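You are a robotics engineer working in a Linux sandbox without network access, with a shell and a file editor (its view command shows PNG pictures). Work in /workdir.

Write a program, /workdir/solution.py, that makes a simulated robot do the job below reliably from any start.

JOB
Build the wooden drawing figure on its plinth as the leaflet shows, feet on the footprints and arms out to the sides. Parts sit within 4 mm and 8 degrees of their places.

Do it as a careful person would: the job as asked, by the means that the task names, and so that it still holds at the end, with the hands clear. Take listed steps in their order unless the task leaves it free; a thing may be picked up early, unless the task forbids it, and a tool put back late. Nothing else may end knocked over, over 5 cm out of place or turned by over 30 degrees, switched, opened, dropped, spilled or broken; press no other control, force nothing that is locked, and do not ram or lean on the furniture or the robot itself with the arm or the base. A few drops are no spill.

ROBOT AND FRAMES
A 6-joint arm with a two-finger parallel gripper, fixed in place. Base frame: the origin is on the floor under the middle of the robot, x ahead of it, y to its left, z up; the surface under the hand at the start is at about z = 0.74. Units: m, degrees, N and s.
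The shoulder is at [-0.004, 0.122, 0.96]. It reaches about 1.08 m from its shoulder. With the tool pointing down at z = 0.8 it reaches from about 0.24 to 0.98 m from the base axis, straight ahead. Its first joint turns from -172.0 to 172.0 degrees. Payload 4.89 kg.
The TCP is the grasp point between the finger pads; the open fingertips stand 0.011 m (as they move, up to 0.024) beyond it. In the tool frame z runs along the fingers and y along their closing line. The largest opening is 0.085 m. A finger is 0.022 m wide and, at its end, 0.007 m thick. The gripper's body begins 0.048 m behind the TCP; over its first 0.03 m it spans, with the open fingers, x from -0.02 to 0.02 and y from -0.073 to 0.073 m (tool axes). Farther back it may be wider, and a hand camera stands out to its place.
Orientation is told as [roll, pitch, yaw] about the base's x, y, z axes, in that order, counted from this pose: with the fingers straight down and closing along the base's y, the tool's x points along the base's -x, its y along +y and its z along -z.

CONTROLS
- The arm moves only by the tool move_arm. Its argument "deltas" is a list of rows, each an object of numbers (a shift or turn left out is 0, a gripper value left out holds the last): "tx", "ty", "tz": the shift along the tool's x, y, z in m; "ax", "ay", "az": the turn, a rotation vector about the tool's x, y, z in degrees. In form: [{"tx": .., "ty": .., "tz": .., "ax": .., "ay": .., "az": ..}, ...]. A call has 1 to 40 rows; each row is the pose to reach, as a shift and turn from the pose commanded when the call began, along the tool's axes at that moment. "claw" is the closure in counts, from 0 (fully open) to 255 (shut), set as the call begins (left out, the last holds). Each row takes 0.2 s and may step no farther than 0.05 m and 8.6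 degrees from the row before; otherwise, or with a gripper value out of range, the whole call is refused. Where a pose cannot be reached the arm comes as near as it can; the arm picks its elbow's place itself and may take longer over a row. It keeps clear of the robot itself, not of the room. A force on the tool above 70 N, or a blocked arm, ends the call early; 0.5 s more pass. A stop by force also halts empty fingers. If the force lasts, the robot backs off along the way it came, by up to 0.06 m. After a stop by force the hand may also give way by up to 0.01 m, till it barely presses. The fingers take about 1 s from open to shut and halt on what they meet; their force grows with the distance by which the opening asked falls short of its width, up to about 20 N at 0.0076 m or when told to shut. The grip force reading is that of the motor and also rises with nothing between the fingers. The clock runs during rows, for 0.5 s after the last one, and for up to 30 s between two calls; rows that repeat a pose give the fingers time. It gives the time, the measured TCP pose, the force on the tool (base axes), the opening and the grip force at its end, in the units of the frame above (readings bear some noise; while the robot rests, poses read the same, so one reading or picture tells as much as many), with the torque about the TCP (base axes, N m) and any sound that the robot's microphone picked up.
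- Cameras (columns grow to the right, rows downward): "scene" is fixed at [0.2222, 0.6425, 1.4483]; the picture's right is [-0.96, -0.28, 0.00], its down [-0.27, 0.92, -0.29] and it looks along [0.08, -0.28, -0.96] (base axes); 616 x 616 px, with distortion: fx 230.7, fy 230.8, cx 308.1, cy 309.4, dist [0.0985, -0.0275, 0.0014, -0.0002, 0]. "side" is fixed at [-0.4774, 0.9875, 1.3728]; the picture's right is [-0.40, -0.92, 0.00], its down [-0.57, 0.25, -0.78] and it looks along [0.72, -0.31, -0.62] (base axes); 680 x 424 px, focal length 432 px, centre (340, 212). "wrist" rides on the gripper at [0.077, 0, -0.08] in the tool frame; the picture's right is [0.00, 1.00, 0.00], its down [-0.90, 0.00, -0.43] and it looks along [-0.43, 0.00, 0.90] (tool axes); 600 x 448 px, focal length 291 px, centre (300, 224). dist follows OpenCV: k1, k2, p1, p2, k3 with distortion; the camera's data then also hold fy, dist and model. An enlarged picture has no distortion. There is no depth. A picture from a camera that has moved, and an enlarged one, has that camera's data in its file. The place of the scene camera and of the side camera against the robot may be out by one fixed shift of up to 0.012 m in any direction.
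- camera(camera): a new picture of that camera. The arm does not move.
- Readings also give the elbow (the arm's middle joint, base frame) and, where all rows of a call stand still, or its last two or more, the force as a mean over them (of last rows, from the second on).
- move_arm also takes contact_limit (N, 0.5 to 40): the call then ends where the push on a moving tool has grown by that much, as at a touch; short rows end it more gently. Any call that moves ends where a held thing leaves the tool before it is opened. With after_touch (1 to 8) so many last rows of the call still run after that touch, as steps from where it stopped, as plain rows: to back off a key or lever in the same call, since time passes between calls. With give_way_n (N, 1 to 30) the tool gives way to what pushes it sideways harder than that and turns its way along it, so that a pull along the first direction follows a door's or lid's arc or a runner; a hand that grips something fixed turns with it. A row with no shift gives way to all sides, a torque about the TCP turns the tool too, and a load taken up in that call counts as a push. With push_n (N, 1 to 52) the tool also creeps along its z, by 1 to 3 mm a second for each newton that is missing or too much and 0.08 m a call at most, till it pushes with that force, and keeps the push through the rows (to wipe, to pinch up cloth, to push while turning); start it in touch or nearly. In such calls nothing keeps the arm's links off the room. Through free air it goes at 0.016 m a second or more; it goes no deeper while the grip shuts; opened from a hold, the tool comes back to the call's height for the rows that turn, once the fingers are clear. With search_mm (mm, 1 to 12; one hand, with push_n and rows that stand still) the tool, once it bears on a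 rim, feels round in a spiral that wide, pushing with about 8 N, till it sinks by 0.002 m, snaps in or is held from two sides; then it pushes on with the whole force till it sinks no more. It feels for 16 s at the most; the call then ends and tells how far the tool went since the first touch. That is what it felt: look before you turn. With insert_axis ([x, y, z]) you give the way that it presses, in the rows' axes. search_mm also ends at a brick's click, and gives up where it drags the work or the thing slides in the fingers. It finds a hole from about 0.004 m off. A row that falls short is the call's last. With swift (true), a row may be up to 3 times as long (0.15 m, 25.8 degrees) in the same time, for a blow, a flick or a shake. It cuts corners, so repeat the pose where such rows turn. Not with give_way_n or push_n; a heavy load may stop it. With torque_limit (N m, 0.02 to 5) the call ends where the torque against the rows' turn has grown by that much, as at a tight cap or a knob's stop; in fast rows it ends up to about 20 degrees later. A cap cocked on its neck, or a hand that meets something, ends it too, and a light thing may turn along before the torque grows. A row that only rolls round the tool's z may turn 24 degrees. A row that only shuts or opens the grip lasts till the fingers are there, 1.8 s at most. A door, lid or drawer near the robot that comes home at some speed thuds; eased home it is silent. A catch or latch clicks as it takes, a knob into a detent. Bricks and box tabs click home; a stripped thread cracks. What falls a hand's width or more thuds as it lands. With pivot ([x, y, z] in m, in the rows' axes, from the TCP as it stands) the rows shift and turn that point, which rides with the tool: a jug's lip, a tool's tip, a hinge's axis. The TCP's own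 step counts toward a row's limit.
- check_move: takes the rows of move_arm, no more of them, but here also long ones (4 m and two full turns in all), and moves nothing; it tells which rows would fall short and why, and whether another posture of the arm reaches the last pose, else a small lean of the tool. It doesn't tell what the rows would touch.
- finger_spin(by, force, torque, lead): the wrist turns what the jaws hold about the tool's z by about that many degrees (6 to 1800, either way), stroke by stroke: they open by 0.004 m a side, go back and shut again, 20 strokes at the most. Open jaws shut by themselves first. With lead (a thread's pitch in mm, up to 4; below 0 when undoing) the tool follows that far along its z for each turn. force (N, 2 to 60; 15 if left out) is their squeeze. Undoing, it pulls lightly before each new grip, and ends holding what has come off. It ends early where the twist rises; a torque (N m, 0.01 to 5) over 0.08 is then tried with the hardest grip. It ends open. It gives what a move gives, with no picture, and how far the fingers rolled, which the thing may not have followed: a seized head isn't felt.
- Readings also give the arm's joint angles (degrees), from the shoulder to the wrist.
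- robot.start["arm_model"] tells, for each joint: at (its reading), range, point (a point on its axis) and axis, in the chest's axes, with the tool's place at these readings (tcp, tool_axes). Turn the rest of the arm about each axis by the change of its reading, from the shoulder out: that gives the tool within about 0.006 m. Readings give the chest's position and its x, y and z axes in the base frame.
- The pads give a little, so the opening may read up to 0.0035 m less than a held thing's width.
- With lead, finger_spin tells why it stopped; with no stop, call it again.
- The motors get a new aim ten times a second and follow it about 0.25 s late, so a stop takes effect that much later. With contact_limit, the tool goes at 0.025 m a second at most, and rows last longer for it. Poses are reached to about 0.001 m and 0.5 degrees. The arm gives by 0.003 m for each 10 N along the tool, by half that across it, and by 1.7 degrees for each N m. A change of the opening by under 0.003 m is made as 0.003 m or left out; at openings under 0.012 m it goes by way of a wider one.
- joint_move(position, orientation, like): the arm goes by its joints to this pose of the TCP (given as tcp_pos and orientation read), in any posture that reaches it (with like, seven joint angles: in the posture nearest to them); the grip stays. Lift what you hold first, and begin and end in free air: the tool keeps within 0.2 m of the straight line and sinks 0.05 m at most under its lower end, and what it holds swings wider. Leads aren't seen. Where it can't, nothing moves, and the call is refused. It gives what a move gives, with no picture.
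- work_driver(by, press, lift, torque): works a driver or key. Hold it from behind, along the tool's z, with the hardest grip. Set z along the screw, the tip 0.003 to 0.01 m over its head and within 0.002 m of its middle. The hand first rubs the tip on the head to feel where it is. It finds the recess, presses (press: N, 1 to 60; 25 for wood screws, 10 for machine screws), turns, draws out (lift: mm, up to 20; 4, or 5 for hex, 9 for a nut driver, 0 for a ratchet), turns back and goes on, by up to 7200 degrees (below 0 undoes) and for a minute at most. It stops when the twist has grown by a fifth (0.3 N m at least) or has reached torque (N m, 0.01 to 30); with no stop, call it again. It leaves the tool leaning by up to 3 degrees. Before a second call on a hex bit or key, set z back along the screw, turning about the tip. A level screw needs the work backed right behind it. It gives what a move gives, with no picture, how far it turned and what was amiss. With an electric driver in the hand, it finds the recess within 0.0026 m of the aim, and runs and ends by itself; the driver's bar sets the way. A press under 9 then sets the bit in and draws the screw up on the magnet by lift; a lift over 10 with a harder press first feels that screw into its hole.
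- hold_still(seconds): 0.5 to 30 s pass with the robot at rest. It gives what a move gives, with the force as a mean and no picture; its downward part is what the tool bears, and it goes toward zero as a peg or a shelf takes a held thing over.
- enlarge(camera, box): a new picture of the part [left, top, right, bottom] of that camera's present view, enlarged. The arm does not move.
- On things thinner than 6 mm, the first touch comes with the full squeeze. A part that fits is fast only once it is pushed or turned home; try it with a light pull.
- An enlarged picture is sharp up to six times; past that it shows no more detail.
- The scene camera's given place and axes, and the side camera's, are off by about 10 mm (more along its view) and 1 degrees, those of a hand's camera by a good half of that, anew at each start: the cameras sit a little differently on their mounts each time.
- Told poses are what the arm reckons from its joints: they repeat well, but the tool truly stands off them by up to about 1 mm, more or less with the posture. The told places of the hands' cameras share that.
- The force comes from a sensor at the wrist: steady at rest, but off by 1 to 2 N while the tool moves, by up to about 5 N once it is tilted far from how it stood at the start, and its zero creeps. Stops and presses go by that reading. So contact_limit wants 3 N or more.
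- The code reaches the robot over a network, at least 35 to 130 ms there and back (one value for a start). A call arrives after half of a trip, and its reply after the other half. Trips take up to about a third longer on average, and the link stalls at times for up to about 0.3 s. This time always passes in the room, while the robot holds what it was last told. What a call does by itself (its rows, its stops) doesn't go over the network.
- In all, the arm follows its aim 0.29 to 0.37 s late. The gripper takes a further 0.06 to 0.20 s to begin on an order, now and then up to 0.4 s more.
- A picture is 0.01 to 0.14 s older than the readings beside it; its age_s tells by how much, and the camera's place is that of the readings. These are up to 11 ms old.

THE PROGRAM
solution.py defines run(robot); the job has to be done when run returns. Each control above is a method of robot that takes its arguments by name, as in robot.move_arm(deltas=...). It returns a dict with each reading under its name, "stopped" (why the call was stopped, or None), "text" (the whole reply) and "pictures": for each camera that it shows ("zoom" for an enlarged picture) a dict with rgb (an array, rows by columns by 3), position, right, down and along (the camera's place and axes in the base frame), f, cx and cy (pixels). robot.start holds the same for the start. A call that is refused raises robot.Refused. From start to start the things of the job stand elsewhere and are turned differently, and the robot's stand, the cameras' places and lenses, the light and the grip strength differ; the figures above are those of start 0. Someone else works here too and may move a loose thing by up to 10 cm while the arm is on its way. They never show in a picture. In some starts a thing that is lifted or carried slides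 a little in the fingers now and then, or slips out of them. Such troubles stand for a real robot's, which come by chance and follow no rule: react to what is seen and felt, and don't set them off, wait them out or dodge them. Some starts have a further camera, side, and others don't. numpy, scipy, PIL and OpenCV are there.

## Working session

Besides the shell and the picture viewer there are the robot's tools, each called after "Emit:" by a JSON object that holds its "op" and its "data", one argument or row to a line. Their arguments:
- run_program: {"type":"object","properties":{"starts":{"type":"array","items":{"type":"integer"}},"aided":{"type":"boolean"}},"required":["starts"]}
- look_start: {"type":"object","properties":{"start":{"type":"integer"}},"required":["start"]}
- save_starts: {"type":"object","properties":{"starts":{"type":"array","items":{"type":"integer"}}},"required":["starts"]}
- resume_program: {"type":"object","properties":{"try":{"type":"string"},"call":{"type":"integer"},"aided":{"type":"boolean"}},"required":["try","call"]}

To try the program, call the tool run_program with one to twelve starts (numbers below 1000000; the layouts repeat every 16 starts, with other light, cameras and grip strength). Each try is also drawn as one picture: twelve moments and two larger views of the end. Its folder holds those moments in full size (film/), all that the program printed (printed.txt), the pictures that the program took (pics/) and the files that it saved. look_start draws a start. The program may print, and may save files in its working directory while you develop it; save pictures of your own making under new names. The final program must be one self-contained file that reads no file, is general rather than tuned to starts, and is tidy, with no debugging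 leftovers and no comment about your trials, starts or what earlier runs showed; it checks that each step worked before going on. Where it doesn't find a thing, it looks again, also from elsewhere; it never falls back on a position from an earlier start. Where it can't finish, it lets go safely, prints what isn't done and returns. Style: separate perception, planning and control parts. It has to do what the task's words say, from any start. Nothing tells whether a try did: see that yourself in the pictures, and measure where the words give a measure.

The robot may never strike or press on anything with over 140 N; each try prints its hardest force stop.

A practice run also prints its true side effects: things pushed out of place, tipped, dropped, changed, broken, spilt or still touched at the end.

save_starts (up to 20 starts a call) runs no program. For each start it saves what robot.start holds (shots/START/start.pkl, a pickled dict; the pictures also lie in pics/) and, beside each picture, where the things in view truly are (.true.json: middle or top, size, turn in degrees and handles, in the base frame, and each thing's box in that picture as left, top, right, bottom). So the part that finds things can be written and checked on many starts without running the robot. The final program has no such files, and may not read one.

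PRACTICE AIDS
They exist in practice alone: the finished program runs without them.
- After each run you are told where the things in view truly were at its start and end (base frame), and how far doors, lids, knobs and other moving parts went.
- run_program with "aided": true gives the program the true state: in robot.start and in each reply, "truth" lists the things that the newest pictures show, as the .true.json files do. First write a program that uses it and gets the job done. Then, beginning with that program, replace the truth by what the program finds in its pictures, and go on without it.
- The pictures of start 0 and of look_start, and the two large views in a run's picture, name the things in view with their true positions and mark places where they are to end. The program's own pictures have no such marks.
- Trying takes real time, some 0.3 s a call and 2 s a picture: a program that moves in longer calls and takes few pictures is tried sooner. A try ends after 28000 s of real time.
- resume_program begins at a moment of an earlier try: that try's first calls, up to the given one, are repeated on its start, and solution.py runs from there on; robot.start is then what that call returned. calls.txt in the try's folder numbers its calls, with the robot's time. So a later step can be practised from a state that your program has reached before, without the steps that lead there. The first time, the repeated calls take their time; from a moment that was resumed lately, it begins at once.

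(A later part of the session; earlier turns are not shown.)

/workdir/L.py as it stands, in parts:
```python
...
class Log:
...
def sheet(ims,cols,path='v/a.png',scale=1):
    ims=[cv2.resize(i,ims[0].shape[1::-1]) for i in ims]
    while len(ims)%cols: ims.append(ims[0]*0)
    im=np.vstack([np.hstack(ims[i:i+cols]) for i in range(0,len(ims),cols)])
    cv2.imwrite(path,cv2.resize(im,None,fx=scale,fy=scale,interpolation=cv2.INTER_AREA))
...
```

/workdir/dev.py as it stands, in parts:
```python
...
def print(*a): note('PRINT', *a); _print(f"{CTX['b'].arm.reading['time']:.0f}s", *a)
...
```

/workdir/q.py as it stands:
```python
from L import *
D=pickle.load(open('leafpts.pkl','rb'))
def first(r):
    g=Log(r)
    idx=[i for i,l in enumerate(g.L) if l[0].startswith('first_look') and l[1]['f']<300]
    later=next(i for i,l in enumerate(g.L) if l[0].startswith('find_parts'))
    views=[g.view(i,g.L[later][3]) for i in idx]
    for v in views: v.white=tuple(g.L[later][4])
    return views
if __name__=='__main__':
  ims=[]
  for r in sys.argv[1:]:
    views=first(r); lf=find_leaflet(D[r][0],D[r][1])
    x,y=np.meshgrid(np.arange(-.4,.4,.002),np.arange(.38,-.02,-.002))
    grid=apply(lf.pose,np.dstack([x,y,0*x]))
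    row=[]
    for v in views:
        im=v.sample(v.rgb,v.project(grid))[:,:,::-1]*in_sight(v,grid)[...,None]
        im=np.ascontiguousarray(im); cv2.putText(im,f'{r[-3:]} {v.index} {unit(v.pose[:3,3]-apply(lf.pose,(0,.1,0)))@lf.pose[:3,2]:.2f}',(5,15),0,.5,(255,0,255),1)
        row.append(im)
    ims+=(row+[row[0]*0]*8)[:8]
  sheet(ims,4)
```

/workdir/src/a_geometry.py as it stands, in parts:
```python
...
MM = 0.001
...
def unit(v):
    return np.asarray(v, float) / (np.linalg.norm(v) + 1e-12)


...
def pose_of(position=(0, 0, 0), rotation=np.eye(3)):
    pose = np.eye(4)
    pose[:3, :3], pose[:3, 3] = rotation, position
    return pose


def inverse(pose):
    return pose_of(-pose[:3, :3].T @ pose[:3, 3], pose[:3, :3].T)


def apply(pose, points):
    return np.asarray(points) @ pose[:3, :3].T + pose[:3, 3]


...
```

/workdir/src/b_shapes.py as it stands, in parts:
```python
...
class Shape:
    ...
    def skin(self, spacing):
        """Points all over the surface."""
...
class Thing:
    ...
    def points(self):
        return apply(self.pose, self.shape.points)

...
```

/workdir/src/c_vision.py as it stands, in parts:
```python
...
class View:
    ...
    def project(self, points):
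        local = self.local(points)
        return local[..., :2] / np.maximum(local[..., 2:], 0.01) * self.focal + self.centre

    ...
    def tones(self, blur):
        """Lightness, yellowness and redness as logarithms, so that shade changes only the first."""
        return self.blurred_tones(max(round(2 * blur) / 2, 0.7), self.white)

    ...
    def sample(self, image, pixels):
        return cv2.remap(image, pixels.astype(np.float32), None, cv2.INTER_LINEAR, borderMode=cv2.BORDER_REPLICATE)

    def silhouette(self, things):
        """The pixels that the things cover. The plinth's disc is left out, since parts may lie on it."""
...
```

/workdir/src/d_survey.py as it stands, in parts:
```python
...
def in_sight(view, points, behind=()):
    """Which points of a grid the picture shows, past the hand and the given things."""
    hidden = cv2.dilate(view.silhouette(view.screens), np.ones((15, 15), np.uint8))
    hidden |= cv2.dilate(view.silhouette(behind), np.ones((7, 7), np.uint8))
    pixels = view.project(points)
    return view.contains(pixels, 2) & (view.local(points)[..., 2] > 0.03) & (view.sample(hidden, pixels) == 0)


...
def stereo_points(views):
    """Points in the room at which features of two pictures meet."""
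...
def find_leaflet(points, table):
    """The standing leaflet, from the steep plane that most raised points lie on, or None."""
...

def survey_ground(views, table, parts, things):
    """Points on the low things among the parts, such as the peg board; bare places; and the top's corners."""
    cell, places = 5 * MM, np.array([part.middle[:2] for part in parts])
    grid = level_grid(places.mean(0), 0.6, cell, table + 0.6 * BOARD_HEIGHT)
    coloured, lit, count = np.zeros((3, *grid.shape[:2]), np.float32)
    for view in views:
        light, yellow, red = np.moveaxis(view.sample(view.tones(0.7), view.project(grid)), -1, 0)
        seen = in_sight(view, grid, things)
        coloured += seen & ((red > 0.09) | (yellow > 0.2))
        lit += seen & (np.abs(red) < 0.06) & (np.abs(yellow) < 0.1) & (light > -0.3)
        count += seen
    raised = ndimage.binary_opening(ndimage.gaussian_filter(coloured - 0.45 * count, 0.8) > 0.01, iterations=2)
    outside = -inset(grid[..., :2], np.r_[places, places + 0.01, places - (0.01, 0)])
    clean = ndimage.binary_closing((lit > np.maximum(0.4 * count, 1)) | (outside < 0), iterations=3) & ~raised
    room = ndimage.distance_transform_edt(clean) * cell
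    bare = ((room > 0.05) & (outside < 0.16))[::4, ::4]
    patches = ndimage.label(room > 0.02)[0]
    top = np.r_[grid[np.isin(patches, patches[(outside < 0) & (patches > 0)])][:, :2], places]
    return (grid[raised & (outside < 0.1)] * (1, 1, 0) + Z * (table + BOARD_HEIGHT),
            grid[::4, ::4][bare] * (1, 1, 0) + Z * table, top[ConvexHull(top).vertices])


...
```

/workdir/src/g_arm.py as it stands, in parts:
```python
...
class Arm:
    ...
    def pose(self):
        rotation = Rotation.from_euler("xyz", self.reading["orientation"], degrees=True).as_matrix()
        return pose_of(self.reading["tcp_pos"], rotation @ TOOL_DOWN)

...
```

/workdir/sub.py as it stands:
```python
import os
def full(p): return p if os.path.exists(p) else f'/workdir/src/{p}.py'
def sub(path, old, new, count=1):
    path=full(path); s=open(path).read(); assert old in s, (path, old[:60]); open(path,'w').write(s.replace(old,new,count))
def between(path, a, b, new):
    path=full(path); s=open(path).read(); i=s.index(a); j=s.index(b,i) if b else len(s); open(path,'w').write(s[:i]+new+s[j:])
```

View /workdir/v/a.png

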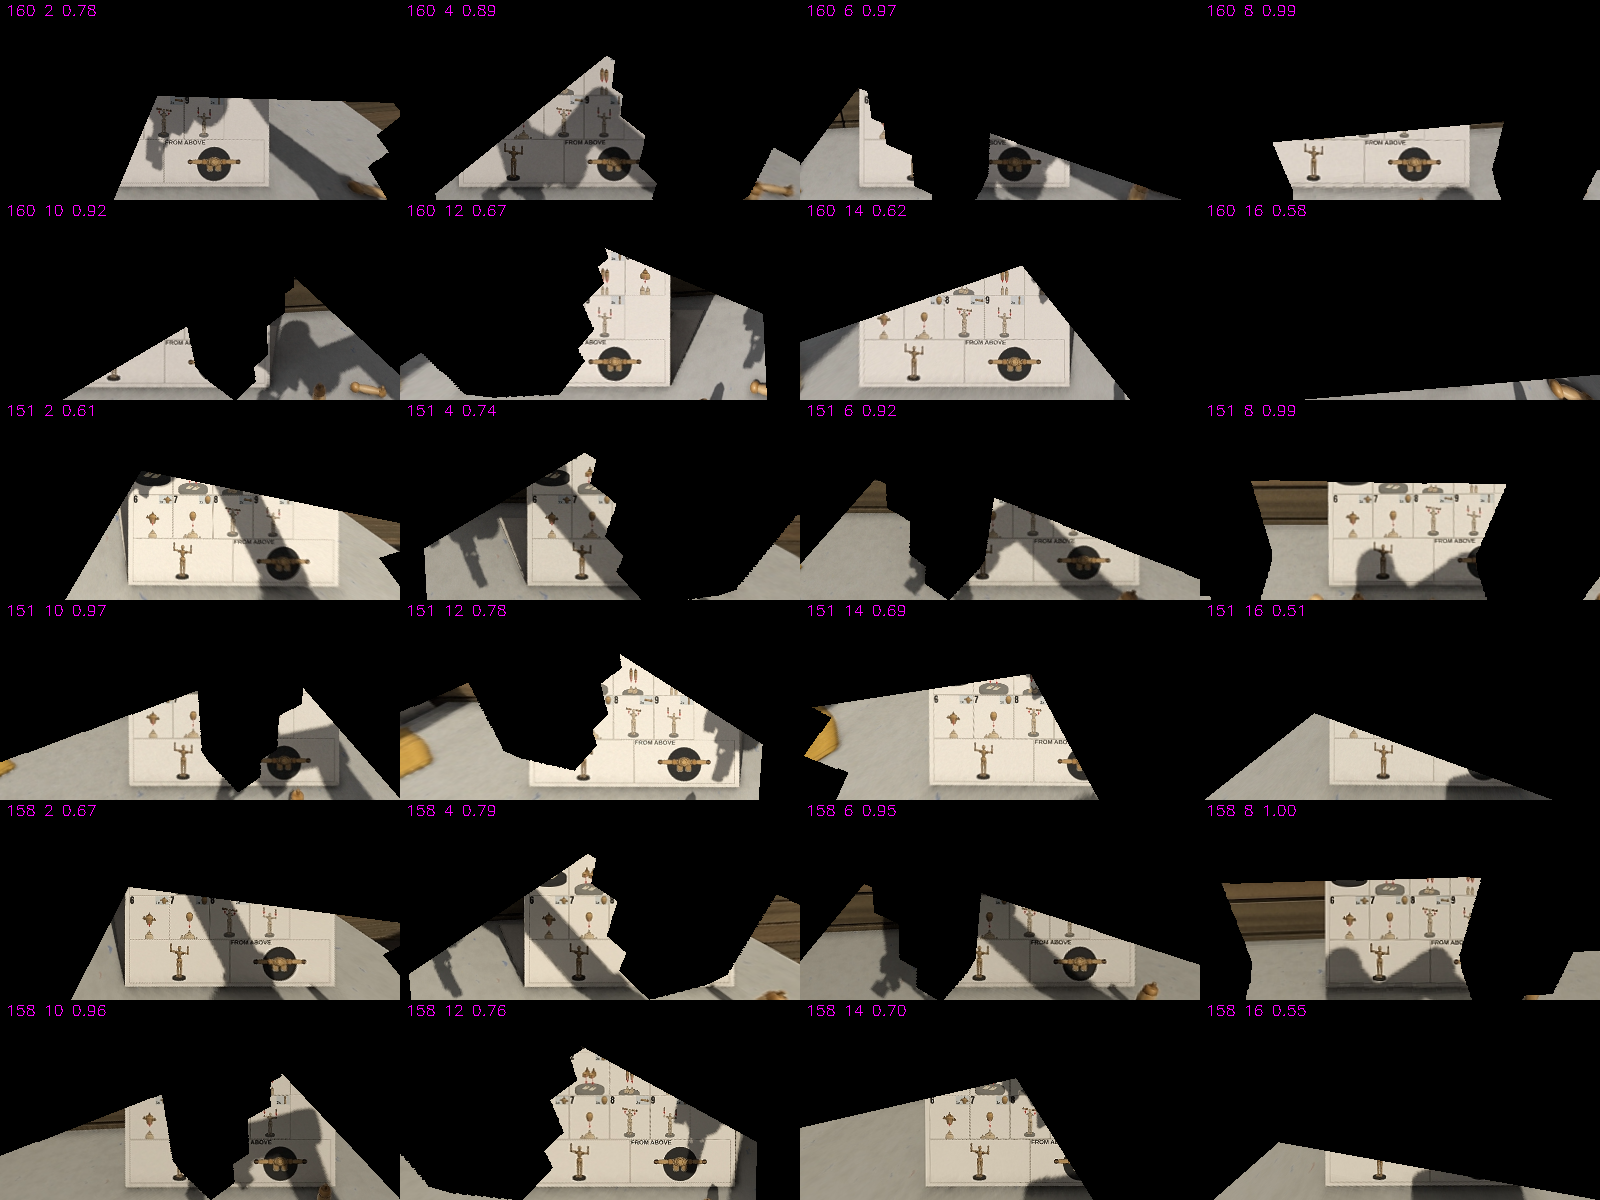

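```bash
cd /workdir && cp -r src old/v30 && grep -n "leaflet\|LEAFLET" src/*.py && cat > q2.py <<'E'
from q import *
def edges(views, pose, low, high):
    width, height = 0.42, .3
    cell=2*MM
    places = np.arange(low, high, cell)
    x, y = np.meshgrid(places, np.arange(0.02, height, 2 * cell))
    grid, steps, counts = apply(pose, np.dstack([x, y, 0 * x])), 0.0, 30
    for view in views:
        light, seen = view.sample(view.tones(0.7)[..., 0], view.project(grid)), in_sight(view, grid)
        both = np.roll(seen, -2, 1) & np.roll(seen, 2, 1)
        steps += np.sum(both * np.clip(np.roll(light, -2, 1) - np.roll(light, 2, 1), -0.15, 0.15), 0) / 0.15
        counts += both.sum(0)
    rise, span = steps / counts, round(width / cell)
    scores = rise[:-span] - rise[span:]
    k=scores.argmax()
    far=np.abs(np.arange(len(scores))-k)>8
    return places[k], scores[k], rise[k], -rise[k+span], scores[far].max(), (rise.argmin()-rise.argmax())*cell
for r in sorted(D,key=lambda r:int(r.split('start')[1])%16):
    views=first(r); lf=find_leaflet(D[r][0],D[r][1])
    lo,hi=lf.shape.points[:,0].min(),lf.shape.points[:,0].max()
    e=edges(views,lf.pose,lo-.03,hi+.03)
    c=apply(inverse(D[r][2]),apply(lf.pose,(e[0]+.21,0,0)))
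    print(r,int(r.split('start')[1])%16,'%.3f %.3f'%tuple(c[:2]),np.array(e[1:5]),'%.3f'%e[5],'gain %.3f %.3f'%(e[0]-lo,hi-e[0]-.42))
E
python3 q2.py
```

```text
src/a_geometry.py:1:"""Builds the wooden drawing figure on its plinth, in the order of the leaflet."""
src/b_shapes.py:186:        """The part's pose as the leaflet draws it."""
src/b_shapes.py:236:def leaflet_steps():
src/d_survey.py:6:LEAFLET_SIZE = (0.43, 0.34)
src/d_survey.py:180:def find_leaflet(points, table):
src/d_survey.py:181:    """The standing leaflet, from the steep plane that most raised points lie on, or None."""
src/d_survey.py:197:    width, height = LEAFLET_SIZE
src/d_survey.py:200:    return Thing(Shape("leaflet", [np.array(sheet) / MM]),
src/d_survey.py:268:        other.shape.name == "leaflet" or view.local(other.middle)[2] < view.local(thing.middle)[2])]
src/f_plan.py:9:        self.steps, self.loose, self.leaflet = leaflet_steps(), [], []
src/f_plan.py:62:        """The parts in place that rest on this step's part, directly or not, in the order of the leaflet."""
src/h_scout.py:6:    HIGH = 0.41  # above the table; clear of the leaflet and of the finished figure
src/h_scout.py:85:            world.leaflet = [leaflet for leaflet in [find_leaflet(stereo_points(views), world.table)] if leaflet]
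src/h_scout.py:86:            world.fixed = np.concatenate([np.zeros((0, 3))] + [apply(leaflet.pose, leaflet.shape.skin(8 * MM))
src/h_scout.py:87:                                                               for leaflet in world.leaflet])
src/h_scout.py:95:        low, world.spots, world.top = survey_ground(views, world.table, world.things(), world.things() + world.leaflet)
src/h_scout.py:102:            known = world.things() + world.leaflet
src/i_builder.py:101:        if not self.reviewed and stray_wood(arm.look(), world.things() + world.leaflet, thing.middle):
027_start128 0 -0.059 0.217 [1.36 0.54 0.82 0.45] 0.422 gain 0.076 0.121
037_start144 0 -0.058 0.217 [1.49 0.79 0.71 0.48] 0.422 gain 0.074 0.107
040_start160 0 -0.059 0.218 [1.47 0.72 0.75 0.43] 0.422 gain 0.074 0.212
027_start129 1 0.034 0.213 [1.61 0.85 0.76 0.31] 0.420 gain 0.072 0.105
037_start145 1 0.034 0.214 [1.68 0.86 0.82 0.32] 0.420 gain 0.072 0.062
040_start161 1 0.035 0.214 [1.59 0.81 0.78 0.38] 0.416 gain 0.072 0.092
027_start130 2 0.060 0.211 [1.62 0.83 0.79 0.18] 0.420 gain 0.006 0.058
037_start146 2 0.062 0.210 [1.13 0.56 0.58 0.17] 0.422 gain 0.072 0.001
040_start162 2 0.060 0.212 [1.64 0.84 0.8  0.16] 0.424 gain 0.084 0.059
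027_start131 3 0.093 0.204 [1.59 0.87 0.72 0.21] 0.420 gain 0.092 0.026
037_start147 3 0.090 0.204 [1.6  0.82 0.78 0.29] 0.418 gain 0.090 0.059
040_start163 3 0.092 0.203 [1.59 0.88 0.72 0.25] 0.420 gain 0.102 0.028
031_start132 4 0.049 0.235 [1.65 0.88 0.77 0.34] 0.420 gain 0.074 0.027
037_start148 4 0.050 0.234 [1.65 0.86 0.79 0.13] 0.420 gain 0.072 0.055
031_start133 5 0.113 0.207 [1.59 0.88 0.71 0.21] 0.422 gain 0.096 0.027
038_start149 5 0.110 0.207 [1.53 0.86 0.66 0.12] 0.418 gain 0.092 0.026
026_start134 6 0.046 0.214 [1.39 0.82 0.57 0.23] 0.420 gain 0.072 0.057
031_start150 6 0.046 0.213 [1.55 0.86 0.68 0.28] 0.422 gain 0.082 0.050
034_start166 6 0.045 0.213 [1.69 0.87 0.82 0.21] 0.418 gain 0.072 0.025
039_start182 6 0.045 0.213 [1.7  0.86 0.83 0.27] 0.418 gain 0.072 0.077
034_start135 7 0.101 0.192 [0.77 0.21 0.56 0.67] -0.110 gain 0.110 0.013
036_start7 7 0.100 0.191 [1.41 0.7  0.71 0.38] 0.420 gain 0.092 0.024
038_start151 7 0.100 0.190 [1.56 0.9  0.67 0.46] 0.420 gain 0.128 0.048
034_start136 8 0.127 0.188 [1.25 0.87 0.39 0.49] 0.282 gain 0.130 0.024
038_start152 8 0.128 0.188 [1.62 0.89 0.73 0.53] 0.420 gain 0.106 0.045
035_start137 9 -0.042 0.164 [1.58 0.85 0.73 0.15] 0.420 gain 0.054 0.058
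038_start153 9 -0.040 0.163 [1.65 0.87 0.79 0.16] 0.420 gain 0.050 0.046
027_start138 10 0.010 0.203 [1.41 0.79 0.62 0.37] 0.422 gain 0.084 0.056
031_start154 10 0.009 0.202 [1.57 0.88 0.7  0.29] 0.420 gain 0.090 0.058
034_start170 10 0.013 0.201 [1.39 0.7  0.68 0.3 ] 0.420 gain 0.016 0.050
040_start186 10 0.012 0.202 [1.62 0.88 0.74 0.24] 0.420 gain 0.074 0.071
026_start123 11 0.037 0.171 [1.3  0.83 0.48 0.26] 0.284 gain 0.052 0.045
035_start139 11 0.037 0.170 [1.37 0.85 0.52 0.36] 0.418 gain 0.090 0.057
038_start155 11 0.038 0.171 [1.43 0.88 0.55 0.78] -0.090 gain 0.060 0.054
031_start156 12 0.092 0.223 [1.38 0.75 0.62 0.17] 0.424 gain 0.082 0.054
034_start172 12 0.093 0.223 [1.37 0.78 0.6  0.21] 0.422 gain 0.072 0.055
039_start188 12 0.093 0.223 [1.59 0.81 0.77 0.27] 0.422 gain 0.088 0.058
026_start125 13 0.027 0.215 [1.61 0.81 0.8  0.78] 0.424 gain 0.072 0.057
035_start141 13 0.023 0.215 [1.46 0.82 0.64 0.42] 0.420 gain 0.070 0.113
039_start157 13 0.029 0.215 [1.46 0.84 0.62 0.2 ] 0.424 gain 0.074 0.022
026_start126 14 0.106 0.222 [1.49 0.88 0.61 0.36] 0.422 gain 0.092 0.025
035_start142 14 0.105 0.222 [1.43 0.84 0.58 0.28] 0.420 gain 0.100 0.024
039_start158 14 0.104 0.221 [1.57 0.78 0.79 0.27] 0.420 gain 0.070 0.058
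026_start127 15 0.011 0.185 [1.51 0.9  0.61 0.1 ] 0.420 gain 0.056 0.019
035_start143 15 0.011 0.185 [1.72 0.9  0.82 0.54] 0.418 gain 0.072 0.064
039_start159 15 0.011 0.185 [1.56 0.87 0.69 0.73] 0.422 gain 0.058 0.029
```

```bash
cd /workdir && cat > q2.py <<'E'
from q import *
r='040_start160'
g=Log(r); lf=find_leaflet(D[r][0],D[r][1])
print(lf.pose)
lo=lf.shape.points[:,0].min()+.074
n=lf.pose[:3,2]; back=-unit(n*(1,1,0))
ims=[]
for i in (12,99,102,103,104,105):
    v=g.view(i,g.L[99][3]); im=cv2.resize((255*(v.rgb[:,:,::-1]/255.)**.6).astype(np.uint8),None,fx=1,fy=1)
    for x in (lo,lo+.42):
        a=apply(lf.pose,(x,0,0)); b=apply(lf.pose,(x,.31,0))
        for p,c in [(a,(0,0,255)),(b,(0,0,255))]+[(a+back*d,(0,255,0)) for d in (.05,.1,.15,.2,.25)]:
            cv2.circle(im,tuple(v.project(p).astype(int).tolist()),2,c,-1)
    ims.append(im)
sheet(ims,3)
E
python3 q2.py; grep -n "class Space" -A95 src/*.py | cut -d- -f3- | head -150
```

```text
[[ 0.64  0.39 -0.67  0.29]
 [-0.77  0.32 -0.55  0.85]
 [ 0.    0.87  0.5   0.74]
 [ 0.    0.    0.    1.  ]]
src/e_kinematics.py:79:class Space:
    """The table and what stands on it, as points that the arm has to keep clear of."""
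    ROOMY = 0.025
    TIGHT = 0.003
    LINK_MARGIN = 0.008

    def __init__(self, kinematics, table, top, fixed, things):
        self.kinematics, self.table, self.top = kinematics, table, top
        self.points = np.concatenate([fixed] + [apply(thing.pose, thing.shape.skin(4 * MM)) for thing in things])
        self.points = self.points[np.argsort(-self.points[:, 2])]
        self.depths = -self.points[:, 2]

    def floor_under(self, thing):
        return max(self.table, thing.points[:, 2].min())

    def above(self, height):
        return self.points[:np.searchsorted(self.depths, -height)]

    def posture_clearance(self, joints, opening, load=None):
        """The least distance from the arm, the hand and its load to anything, up to a little more than ROOMY."""
        tool, links = self.kinematics.forward(joints)
        least = 1.5 * self.ROOMY
        for start, end, radius in links:
            bottom = min(start[2], end[2]) - radius - self.LINK_MARGIN
            least = min(least, bottom - self.table)
            out, along = self.above(bottom - least) - start, end - start
            if len(out):
                out -= np.clip(out @ along / (along @ along), 0, 1)[:, None] * along
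                least = min(least, np.sqrt(np.einsum("ij,ij->i", out, out).min()) - radius - self.LINK_MARGIN)
        bottom = hand_bottom(tool, opening)
        least = min(least, bottom - self.table + MM, box_clearance(apply(inverse(tool), self.above(bottom - least)),
                                                                   finger_boxes(opening)))
        if load is not None:
            pose, corners = tool @ load.pose, load.shape.points
            bottom = np.min(corners @ pose[2, :3]) + pose[2, 3]
            local = apply(inverse(pose), self.above(bottom - least))
            outside = np.maximum(corners.min(0) - local, local - corners.max(0)).max(1)
            least = min(least, bottom - self.table, outside.min(initial=1.0))
        return least

    def clearance(self, tool, opening, load=None):
        if not self.kinematics.reaches(tool):
            return -1.0
        return self.posture_clearance(self.kinematics.solve(tool), opening, load)

    def way_through(self, stops, at_ends):
        """Postures about a centimetre apart through the tool poses, and the clearance that each should have."""
        postures, wanted = [], []
        for index, (start, end) in enumerate(zip(stops, stops[1:])):
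            first, last = self.kinematics.solve(start), self.kinematics.solve(end)
            count = int(np.abs(last - first) @ (54, 54, 36, 22, 22, 34)) + 2
            sideways = np.linalg.norm((end - start)[:2, 3]) + 0.1 * gap(start, end)[1]
            room = np.clip(0.15 * sideways, 2 * self.TIGHT, self.ROOMY)
            postures += list(np.linspace(first, last, count + 1)[1:])
            wanted += [min(room, at_ends) if index in (0, len(stops) - 2) and sideways < 0.12 else room] * count
        return postures, wanted

    def drop_risk(self, postures, load):
        """A measure of how long the load is carried where a fall could take it off the table."""
        places = np.array([apply(self.kinematics.forward(joints)[0], load.middle) for joints in postures[::-12]])
        scatter = 0.35 * np.maximum(places[:, 2] - self.table, 0) + 0.01
        return len(postures) * np.mean(np.exp(-np.maximum(inset(places[:, :2], self.top), 0) / scatter) + 0.04)

    def route(self, start, goal, opening, load=None):
        """Tool poses and their clearances along the lowest clear way; with a load, along the safest for it."""
        if self.kinematics.solve(start) is None or not self.kinematics.reaches(goal):
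            raise NoWay("a pose is out of reach")
        at_ends = min(self.posture_clearance(self.kinematics.solve(pose), opening, load) for pose in (start, goal)) - MM
        far = load and np.dot(gap(start, goal), (1, 0.1)) > 0.15
        detours = itertools.chain(self.detours(start, goal), self.low_detours(start, goal) if far else ())
        ways = (self.way_through([start, *vias, goal], at_ends) for vias in detours
                if all(via is not None for via in vias))
        best, best_score = None, -np.inf
        for postures, wanted in sorted(ways, key=lambda way: self.drop_risk(way[0], load)) if far else ways:
            score, rooms = 1.0, np.zeros(len(postures))
            for index in sorted(range(len(postures)), key=lambda index: index * 0.618 % 1):
                least = rooms[index] = self.posture_clearance(postures[index], opening, load)
                if least < wanted[index]:
                    score = min(score, least / max(wanted[index], MM) if least > min(self.TIGHT, at_ends) else -np.inf)
                if score <= best_score:
                    break
            else:
                best, best_rooms, best_score = postures, rooms, score
            if best_score >= 1:
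                break
        if best is None:
            raise NoWay("there is no clear way")
        return [self.kinematics.forward(joints)[0] for joints in best[:-1]] + [goal], best_rooms

    def detours(self, start, goal):
        """Stops between two tool poses: none, then ever higher ones, then such that swerve on the way up or down."""
        def raised(pose, height, aside=0):
            rise = max(min(start[2, 3], goal[2, 3]) + height - pose[2, 3], 0)
            return self.kinematics.nearest_reached(shifted(pose, Z * rise + aside))

        yield []
```

View /workdir/v/a.png

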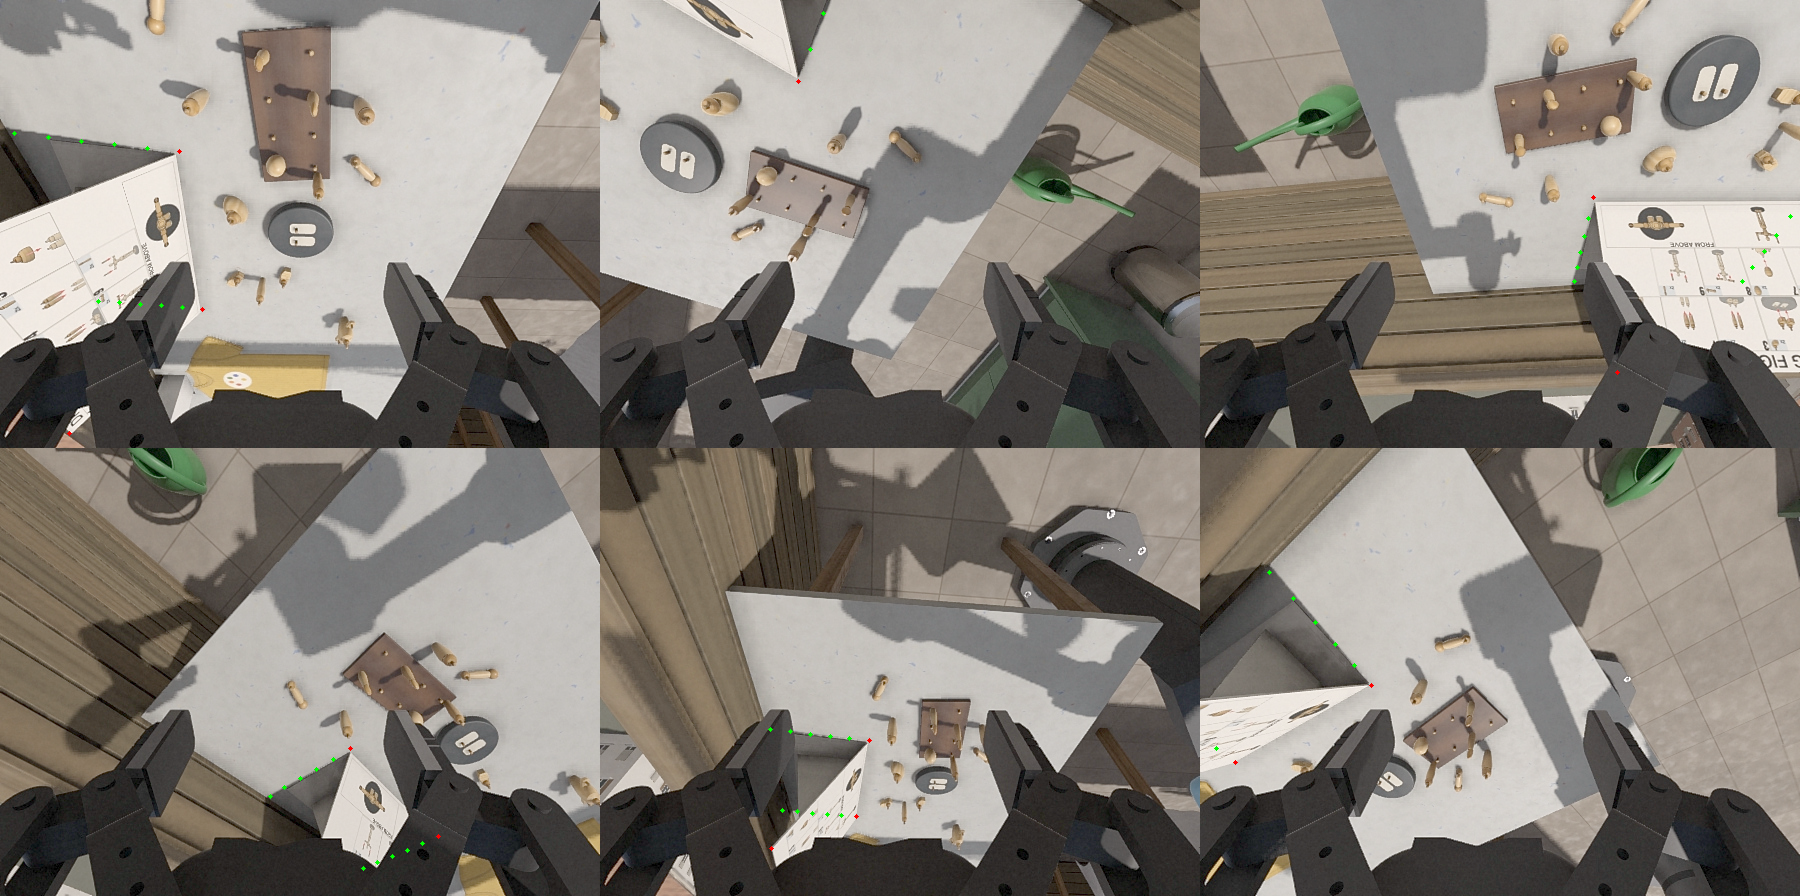

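```bash
cd /workdir && python3 - <<'E'
from sub import *
s=open('src/d_survey.py').read()
s=s.replace('LEAFLET_SIZE = (0.43, 0.34)\n','LEAFLET_WIDTH, LEAFLET_HEIGHT, LEAFLET_DEPTH = 0.42, 0.34, 0.25  # it stands like a tent\n')
a=s.index('def find_leaflet'); b=s.index('def survey_ground')
s=s[:a]+'''def sheet_sides(views, plane, left, right):
    """Where the leaflet's sides lie along its plane's x, from the steps in lightness there; else the given limits."""
    cell = 2 * MM
    places = np.arange(left - 0.03, right + 0.03, cell)
    x, y = np.meshgrid(places, np.arange(0.02, LEAFLET_HEIGHT - 0.04, 2 * cell))
    grid, rises, counts = apply(plane, np.dstack([x, y, 0 * x])), 0.0, 30
    for view in views:
        light, seen = view.sample(view.tones(0.7)[..., 0], view.project(grid)), in_sight(view, grid)
        seen = np.roll(seen, -2, 1) & np.roll(seen, 2, 1)
        rises += np.sum(seen * np.clip((np.roll(light, -2, 1) - np.roll(light, 2, 1)) / 0.15, -1, 1), 0)
        counts += seen.sum(0)
    span = round(LEAFLET_WIDTH / cell)
    scores = (rises / counts)[:-span] - (rises / counts)[span:]
    return places[scores.argmax() + np.array([0, span])] + (-0.015, 0.015) if scores.max() > 1 else (left, right)


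def find_leaflet(views, table):
    """The standing leaflet, from the steep plane that most raised points lie on, or None."""
    points = stereo_points(views)
    points, random, best = points[points[:, 2] > table + 0.025], np.random.default_rng(0), []
    for corners in random.choice(points, (400, 3)) if len(points) > 30 else ():
        normal = unit(np.cross(corners[1] - corners[0], corners[2] - corners[0]))
        on_it = points[np.abs((points - corners[0]) @ normal) < 5 * MM]
        if len(on_it) > len(best) and 0.05 < abs(normal[2]) < 0.85:
            best = on_it
    if len(best) < 30:
        return None
    best = best[cKDTree(best).query(best, 4)[0][:, -1] < 0.04]
    middle = best.mean(0)
    normal = np.linalg.svd(best - middle, full_matrices=False)[2][2]
    normal *= np.sign(normal[2])
    across = unit(np.cross(Z, normal))
    up = np.cross(normal, across)
    plane = pose_of(middle - up * (middle[2] - table) / up[2], np.c_[across, up, normal])
    left, right = np.percentile((best - middle) @ across, (0.5, 99.5))
    sides = sheet_sides(views, plane, min(right - LEAFLET_WIDTH, left) - 0.02, max(left + LEAFLET_WIDTH, right) + 0.02)
    section = [3 * MM * Z, 3 * MM * Z + LEAFLET_HEIGHT * Y, LEAFLET_DEPTH * np.cross(Z, across) @ plane[:3, :3]]
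    return Thing(Shape("leaflet", [np.array([corner + X * side for side in sides for corner in section]) / MM]), plane)


'''+s[b:]
open('src/d_survey.py','w').write(s)
sub('h_scout','find_leaflet(stereo_points(views), world.table)','find_leaflet(views, world.table)')
E
grep -n "def skin" -A22 src/b_shapes.py; grep -n "def ring_round" -A22 src/*.py; cat > q2.py <<'E'
from q import *
ims=[]
for r in sorted(D,key=lambda r:int(r.split('start')[1])%16):
    views=first(r); t=time.time(); lf=find_leaflet(views,D[r][1]); t=time.time()-t
    g=Log(r); back=np.cross(Z,lf.pose[:3,0])
    far=[((l[2][:3,3]-lf.pose[:3,3])@back, (l[2][:3,3]-.2*l[2][:3,2]-lf.pose[:3,3])@back) for l in g.L]
    print(r,'%.1f s'%t,np.ptp(lf.shape.points[:,0]).round(3),len(lf.shape.skin(8*MM)),lf.points[:,2].min().round(3),np.max(far,0))
    if r in ('040_start160','034_start135'):
        for v in views[:6]+([g.view(i) for i in (103,105)] if r[-3:]=='160' else views[6:8]):
            im=v.rgb[:,:,::-1].copy(); s=v.silhouette([lf])>0; im[s]=im[s]*.6+(0,0,100); ims.append(im)
sheet(ims,4,scale=.7)
E
python3 q2.py
```

```text
62:    def skin(self, spacing):
63-        """Points all over the surface."""
64-        faces = np.concatenate([piece.faces for piece in self.pieces])
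65-        count = int(np.linalg.norm(faces - np.roll(faces, 1, 1), axis=2).max() / spacing) + 2
66-        shares = np.array([(i, j, count - i - j) for i in range(count + 1) for j in range(count + 1 - i)]) / count
67-        points = (shares @ faces).reshape(-1, 3)
68-        cells = np.round(points / spacing).astype(np.int64) @ (1, 1 << 12, 1 << 24)
69-        return points[np.unique(cells, return_index=True)[1]]
70-
71-    @functools.cached_property
72-    def middle(self):
73-        """The centre of mass."""
74-        samples = np.random.default_rng(0).uniform(self.points.min(0), self.points.max(0), (20000, 3))
75-        inside = samples[np.any([piece.depth(samples) > 0 for piece in self.pieces], 0)]
76-        return inside.mean(0) * ((1, 1, 1) if self.symmetry == 1 else Z)
77-
78-    @property
79-    def squat(self):
80-        return self.middle[2] < 20 * MM
81-
82-    @functools.cached_property
83-    def rests(self):
84-        """The poses in which the shape can rest on a level floor at the origin, the upright one first."""
src/f_grasps.py:230:def ring_round(kinematics, point, height, count):
src/f_grasps.py-231-    """Tool poses at a height over the point that look at it from all sides."""
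src/f_grasps.py-232-    poses, outward = [], outward_bearing(kinematics, point)
src/f_grasps.py-233-    for turned, lean in zip(np.linspace(-150, 150, count) * DEG, itertools.cycle((3 * DEG, 13 * DEG))):
src/f_grasps.py-234-        pose = looking_at(point, (height + 0.08) / np.cos(25 * DEG + lean), outward + turned, lean)
src/f_grasps.py-235-        poses.append(kinematics.nearest_reached(pose_of((*pose[:2, 3], point[2] + height), pose[:3, :3])))
src/f_grasps.py-236-    return [pose for pose in poses if pose is not None]
src/f_grasps.py-237-
src/f_grasps.py-238-
027_start128 1.1 s 0.45 8494 0.74 [0.04 0.05]
037_start144 1.0 s 0.45 8380 0.74 [0.05 0.04]
040_start160 0.9 s 0.45 8308 0.74 [0.06 0.07]
027_start129 1.0 s 0.45 8253 0.74 [-0.02 -0.01]
037_start145 0.8 s 0.45 8492 0.74 [-0.04 -0.04]
040_start161 1.1 s 0.45 8436 0.739 [-0.03 -0.03]
027_start130 1.2 s 0.45 8253 0.739 [-0.02 -0.03]
037_start146 1.0 s 0.45 8318 0.741 [-0.04 -0.04]
040_start162 1.0 s 0.45 8496 0.74 [-0.03 -0.03]
027_start131 1.0 s 0.45 8365 0.74 [-0.02 -0.02]
037_start147 0.9 s 0.45 8380 0.739 [-0.02  0.01]
040_start163 1.0 s 0.45 8192 0.739 [-0.02  0.01]
031_start132 1.1 s 0.45 8380 0.74 [-0.05 -0.05]
037_start148 1.0 s 0.45 8361 0.739 [-0.05 -0.05]
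031_start133 1.3 s 0.45 8253 0.739 [-0.04 -0.04]
038_start149 1.1 s 0.45 8548 0.74 [-0. -0.]
026_start134 1.5 s 0.45 8308 0.739 [-0.02 -0.02]
031_start150 1.6 s 0.45 8418 0.738 [-0.02 -0.02]
034_start166 1.2 s 0.45 8253 0.74 [-0.02 -0.02]
039_start182 0.8 s 0.45 8361 0.74 [-0.02 -0.02]
034_start135 1.1 s 0.563 10380 0.741 [-0.01  0.03]
036_start7 0.9 s 0.45 8253 0.741 [-0.03  0.01]
038_start151 1.2 s 0.45 8361 0.741 [-0.01  0.04]
034_start136 1.1 s 0.45 8380 0.74 [-0.01 -0.01]
038_start152 0.9 s 0.45 8436 0.74 [-0. -0.]
035_start137 1.1 s 0.45 8365 0.739 [0.01 0.01]
038_start153 0.9 s 0.45 8308 0.74 [0.02 0.02]
027_start138 1.4 s 0.45 8367 0.74 [-0.03 -0.02]
031_start154 0.9 s 0.45 8361 0.739 [-0. -0.]
034_start170 0.9 s 0.45 8190 0.738 [-0.03 -0.04]
040_start186 1.0 s 0.45 8247 0.74 [-0.03 -0.05]
026_start123 1.0 s 0.45 8418 0.74 [0.02 0.04]
035_start139 0.8 s 0.45 8361 0.74 [0.02 0.02]
038_start155 1.1 s 0.45 8365 0.74 [0.02 0.04]
031_start156 0.9 s 0.45 8190 0.738 [-0.06 -0.08]
034_start172 0.8 s 0.45 8318 0.741 [-0.04 -0.04]
039_start188 0.7 s 0.45 8365 0.739 [-0.05 -0.05]
026_start125 0.8 s 0.45 8556 0.739 [-0.02 -0.03]
035_start141 1.0 s 0.45 8365 0.74 [-0.04 -0.03]
039_start157 0.9 s 0.45 8361 0.738 [-0.04 -0.02]
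026_start126 1.3 s 0.45 8253 0.739 [ 0. -0.]
035_start142 1.0 s 0.45 8253 0.738 [-0.05  0.02]
039_start158 0.7 s 0.45 8418 0.739 [0. 0.]
026_start127 1.1 s 0.45 8380 0.739 [-0.01  0.05]
035_start143 0.9 s 0.45 8380 0.74 [-0.01  0.05]
039_start159 1.1 s 0.45 8253 0.74 [-0.02  0.05]
```

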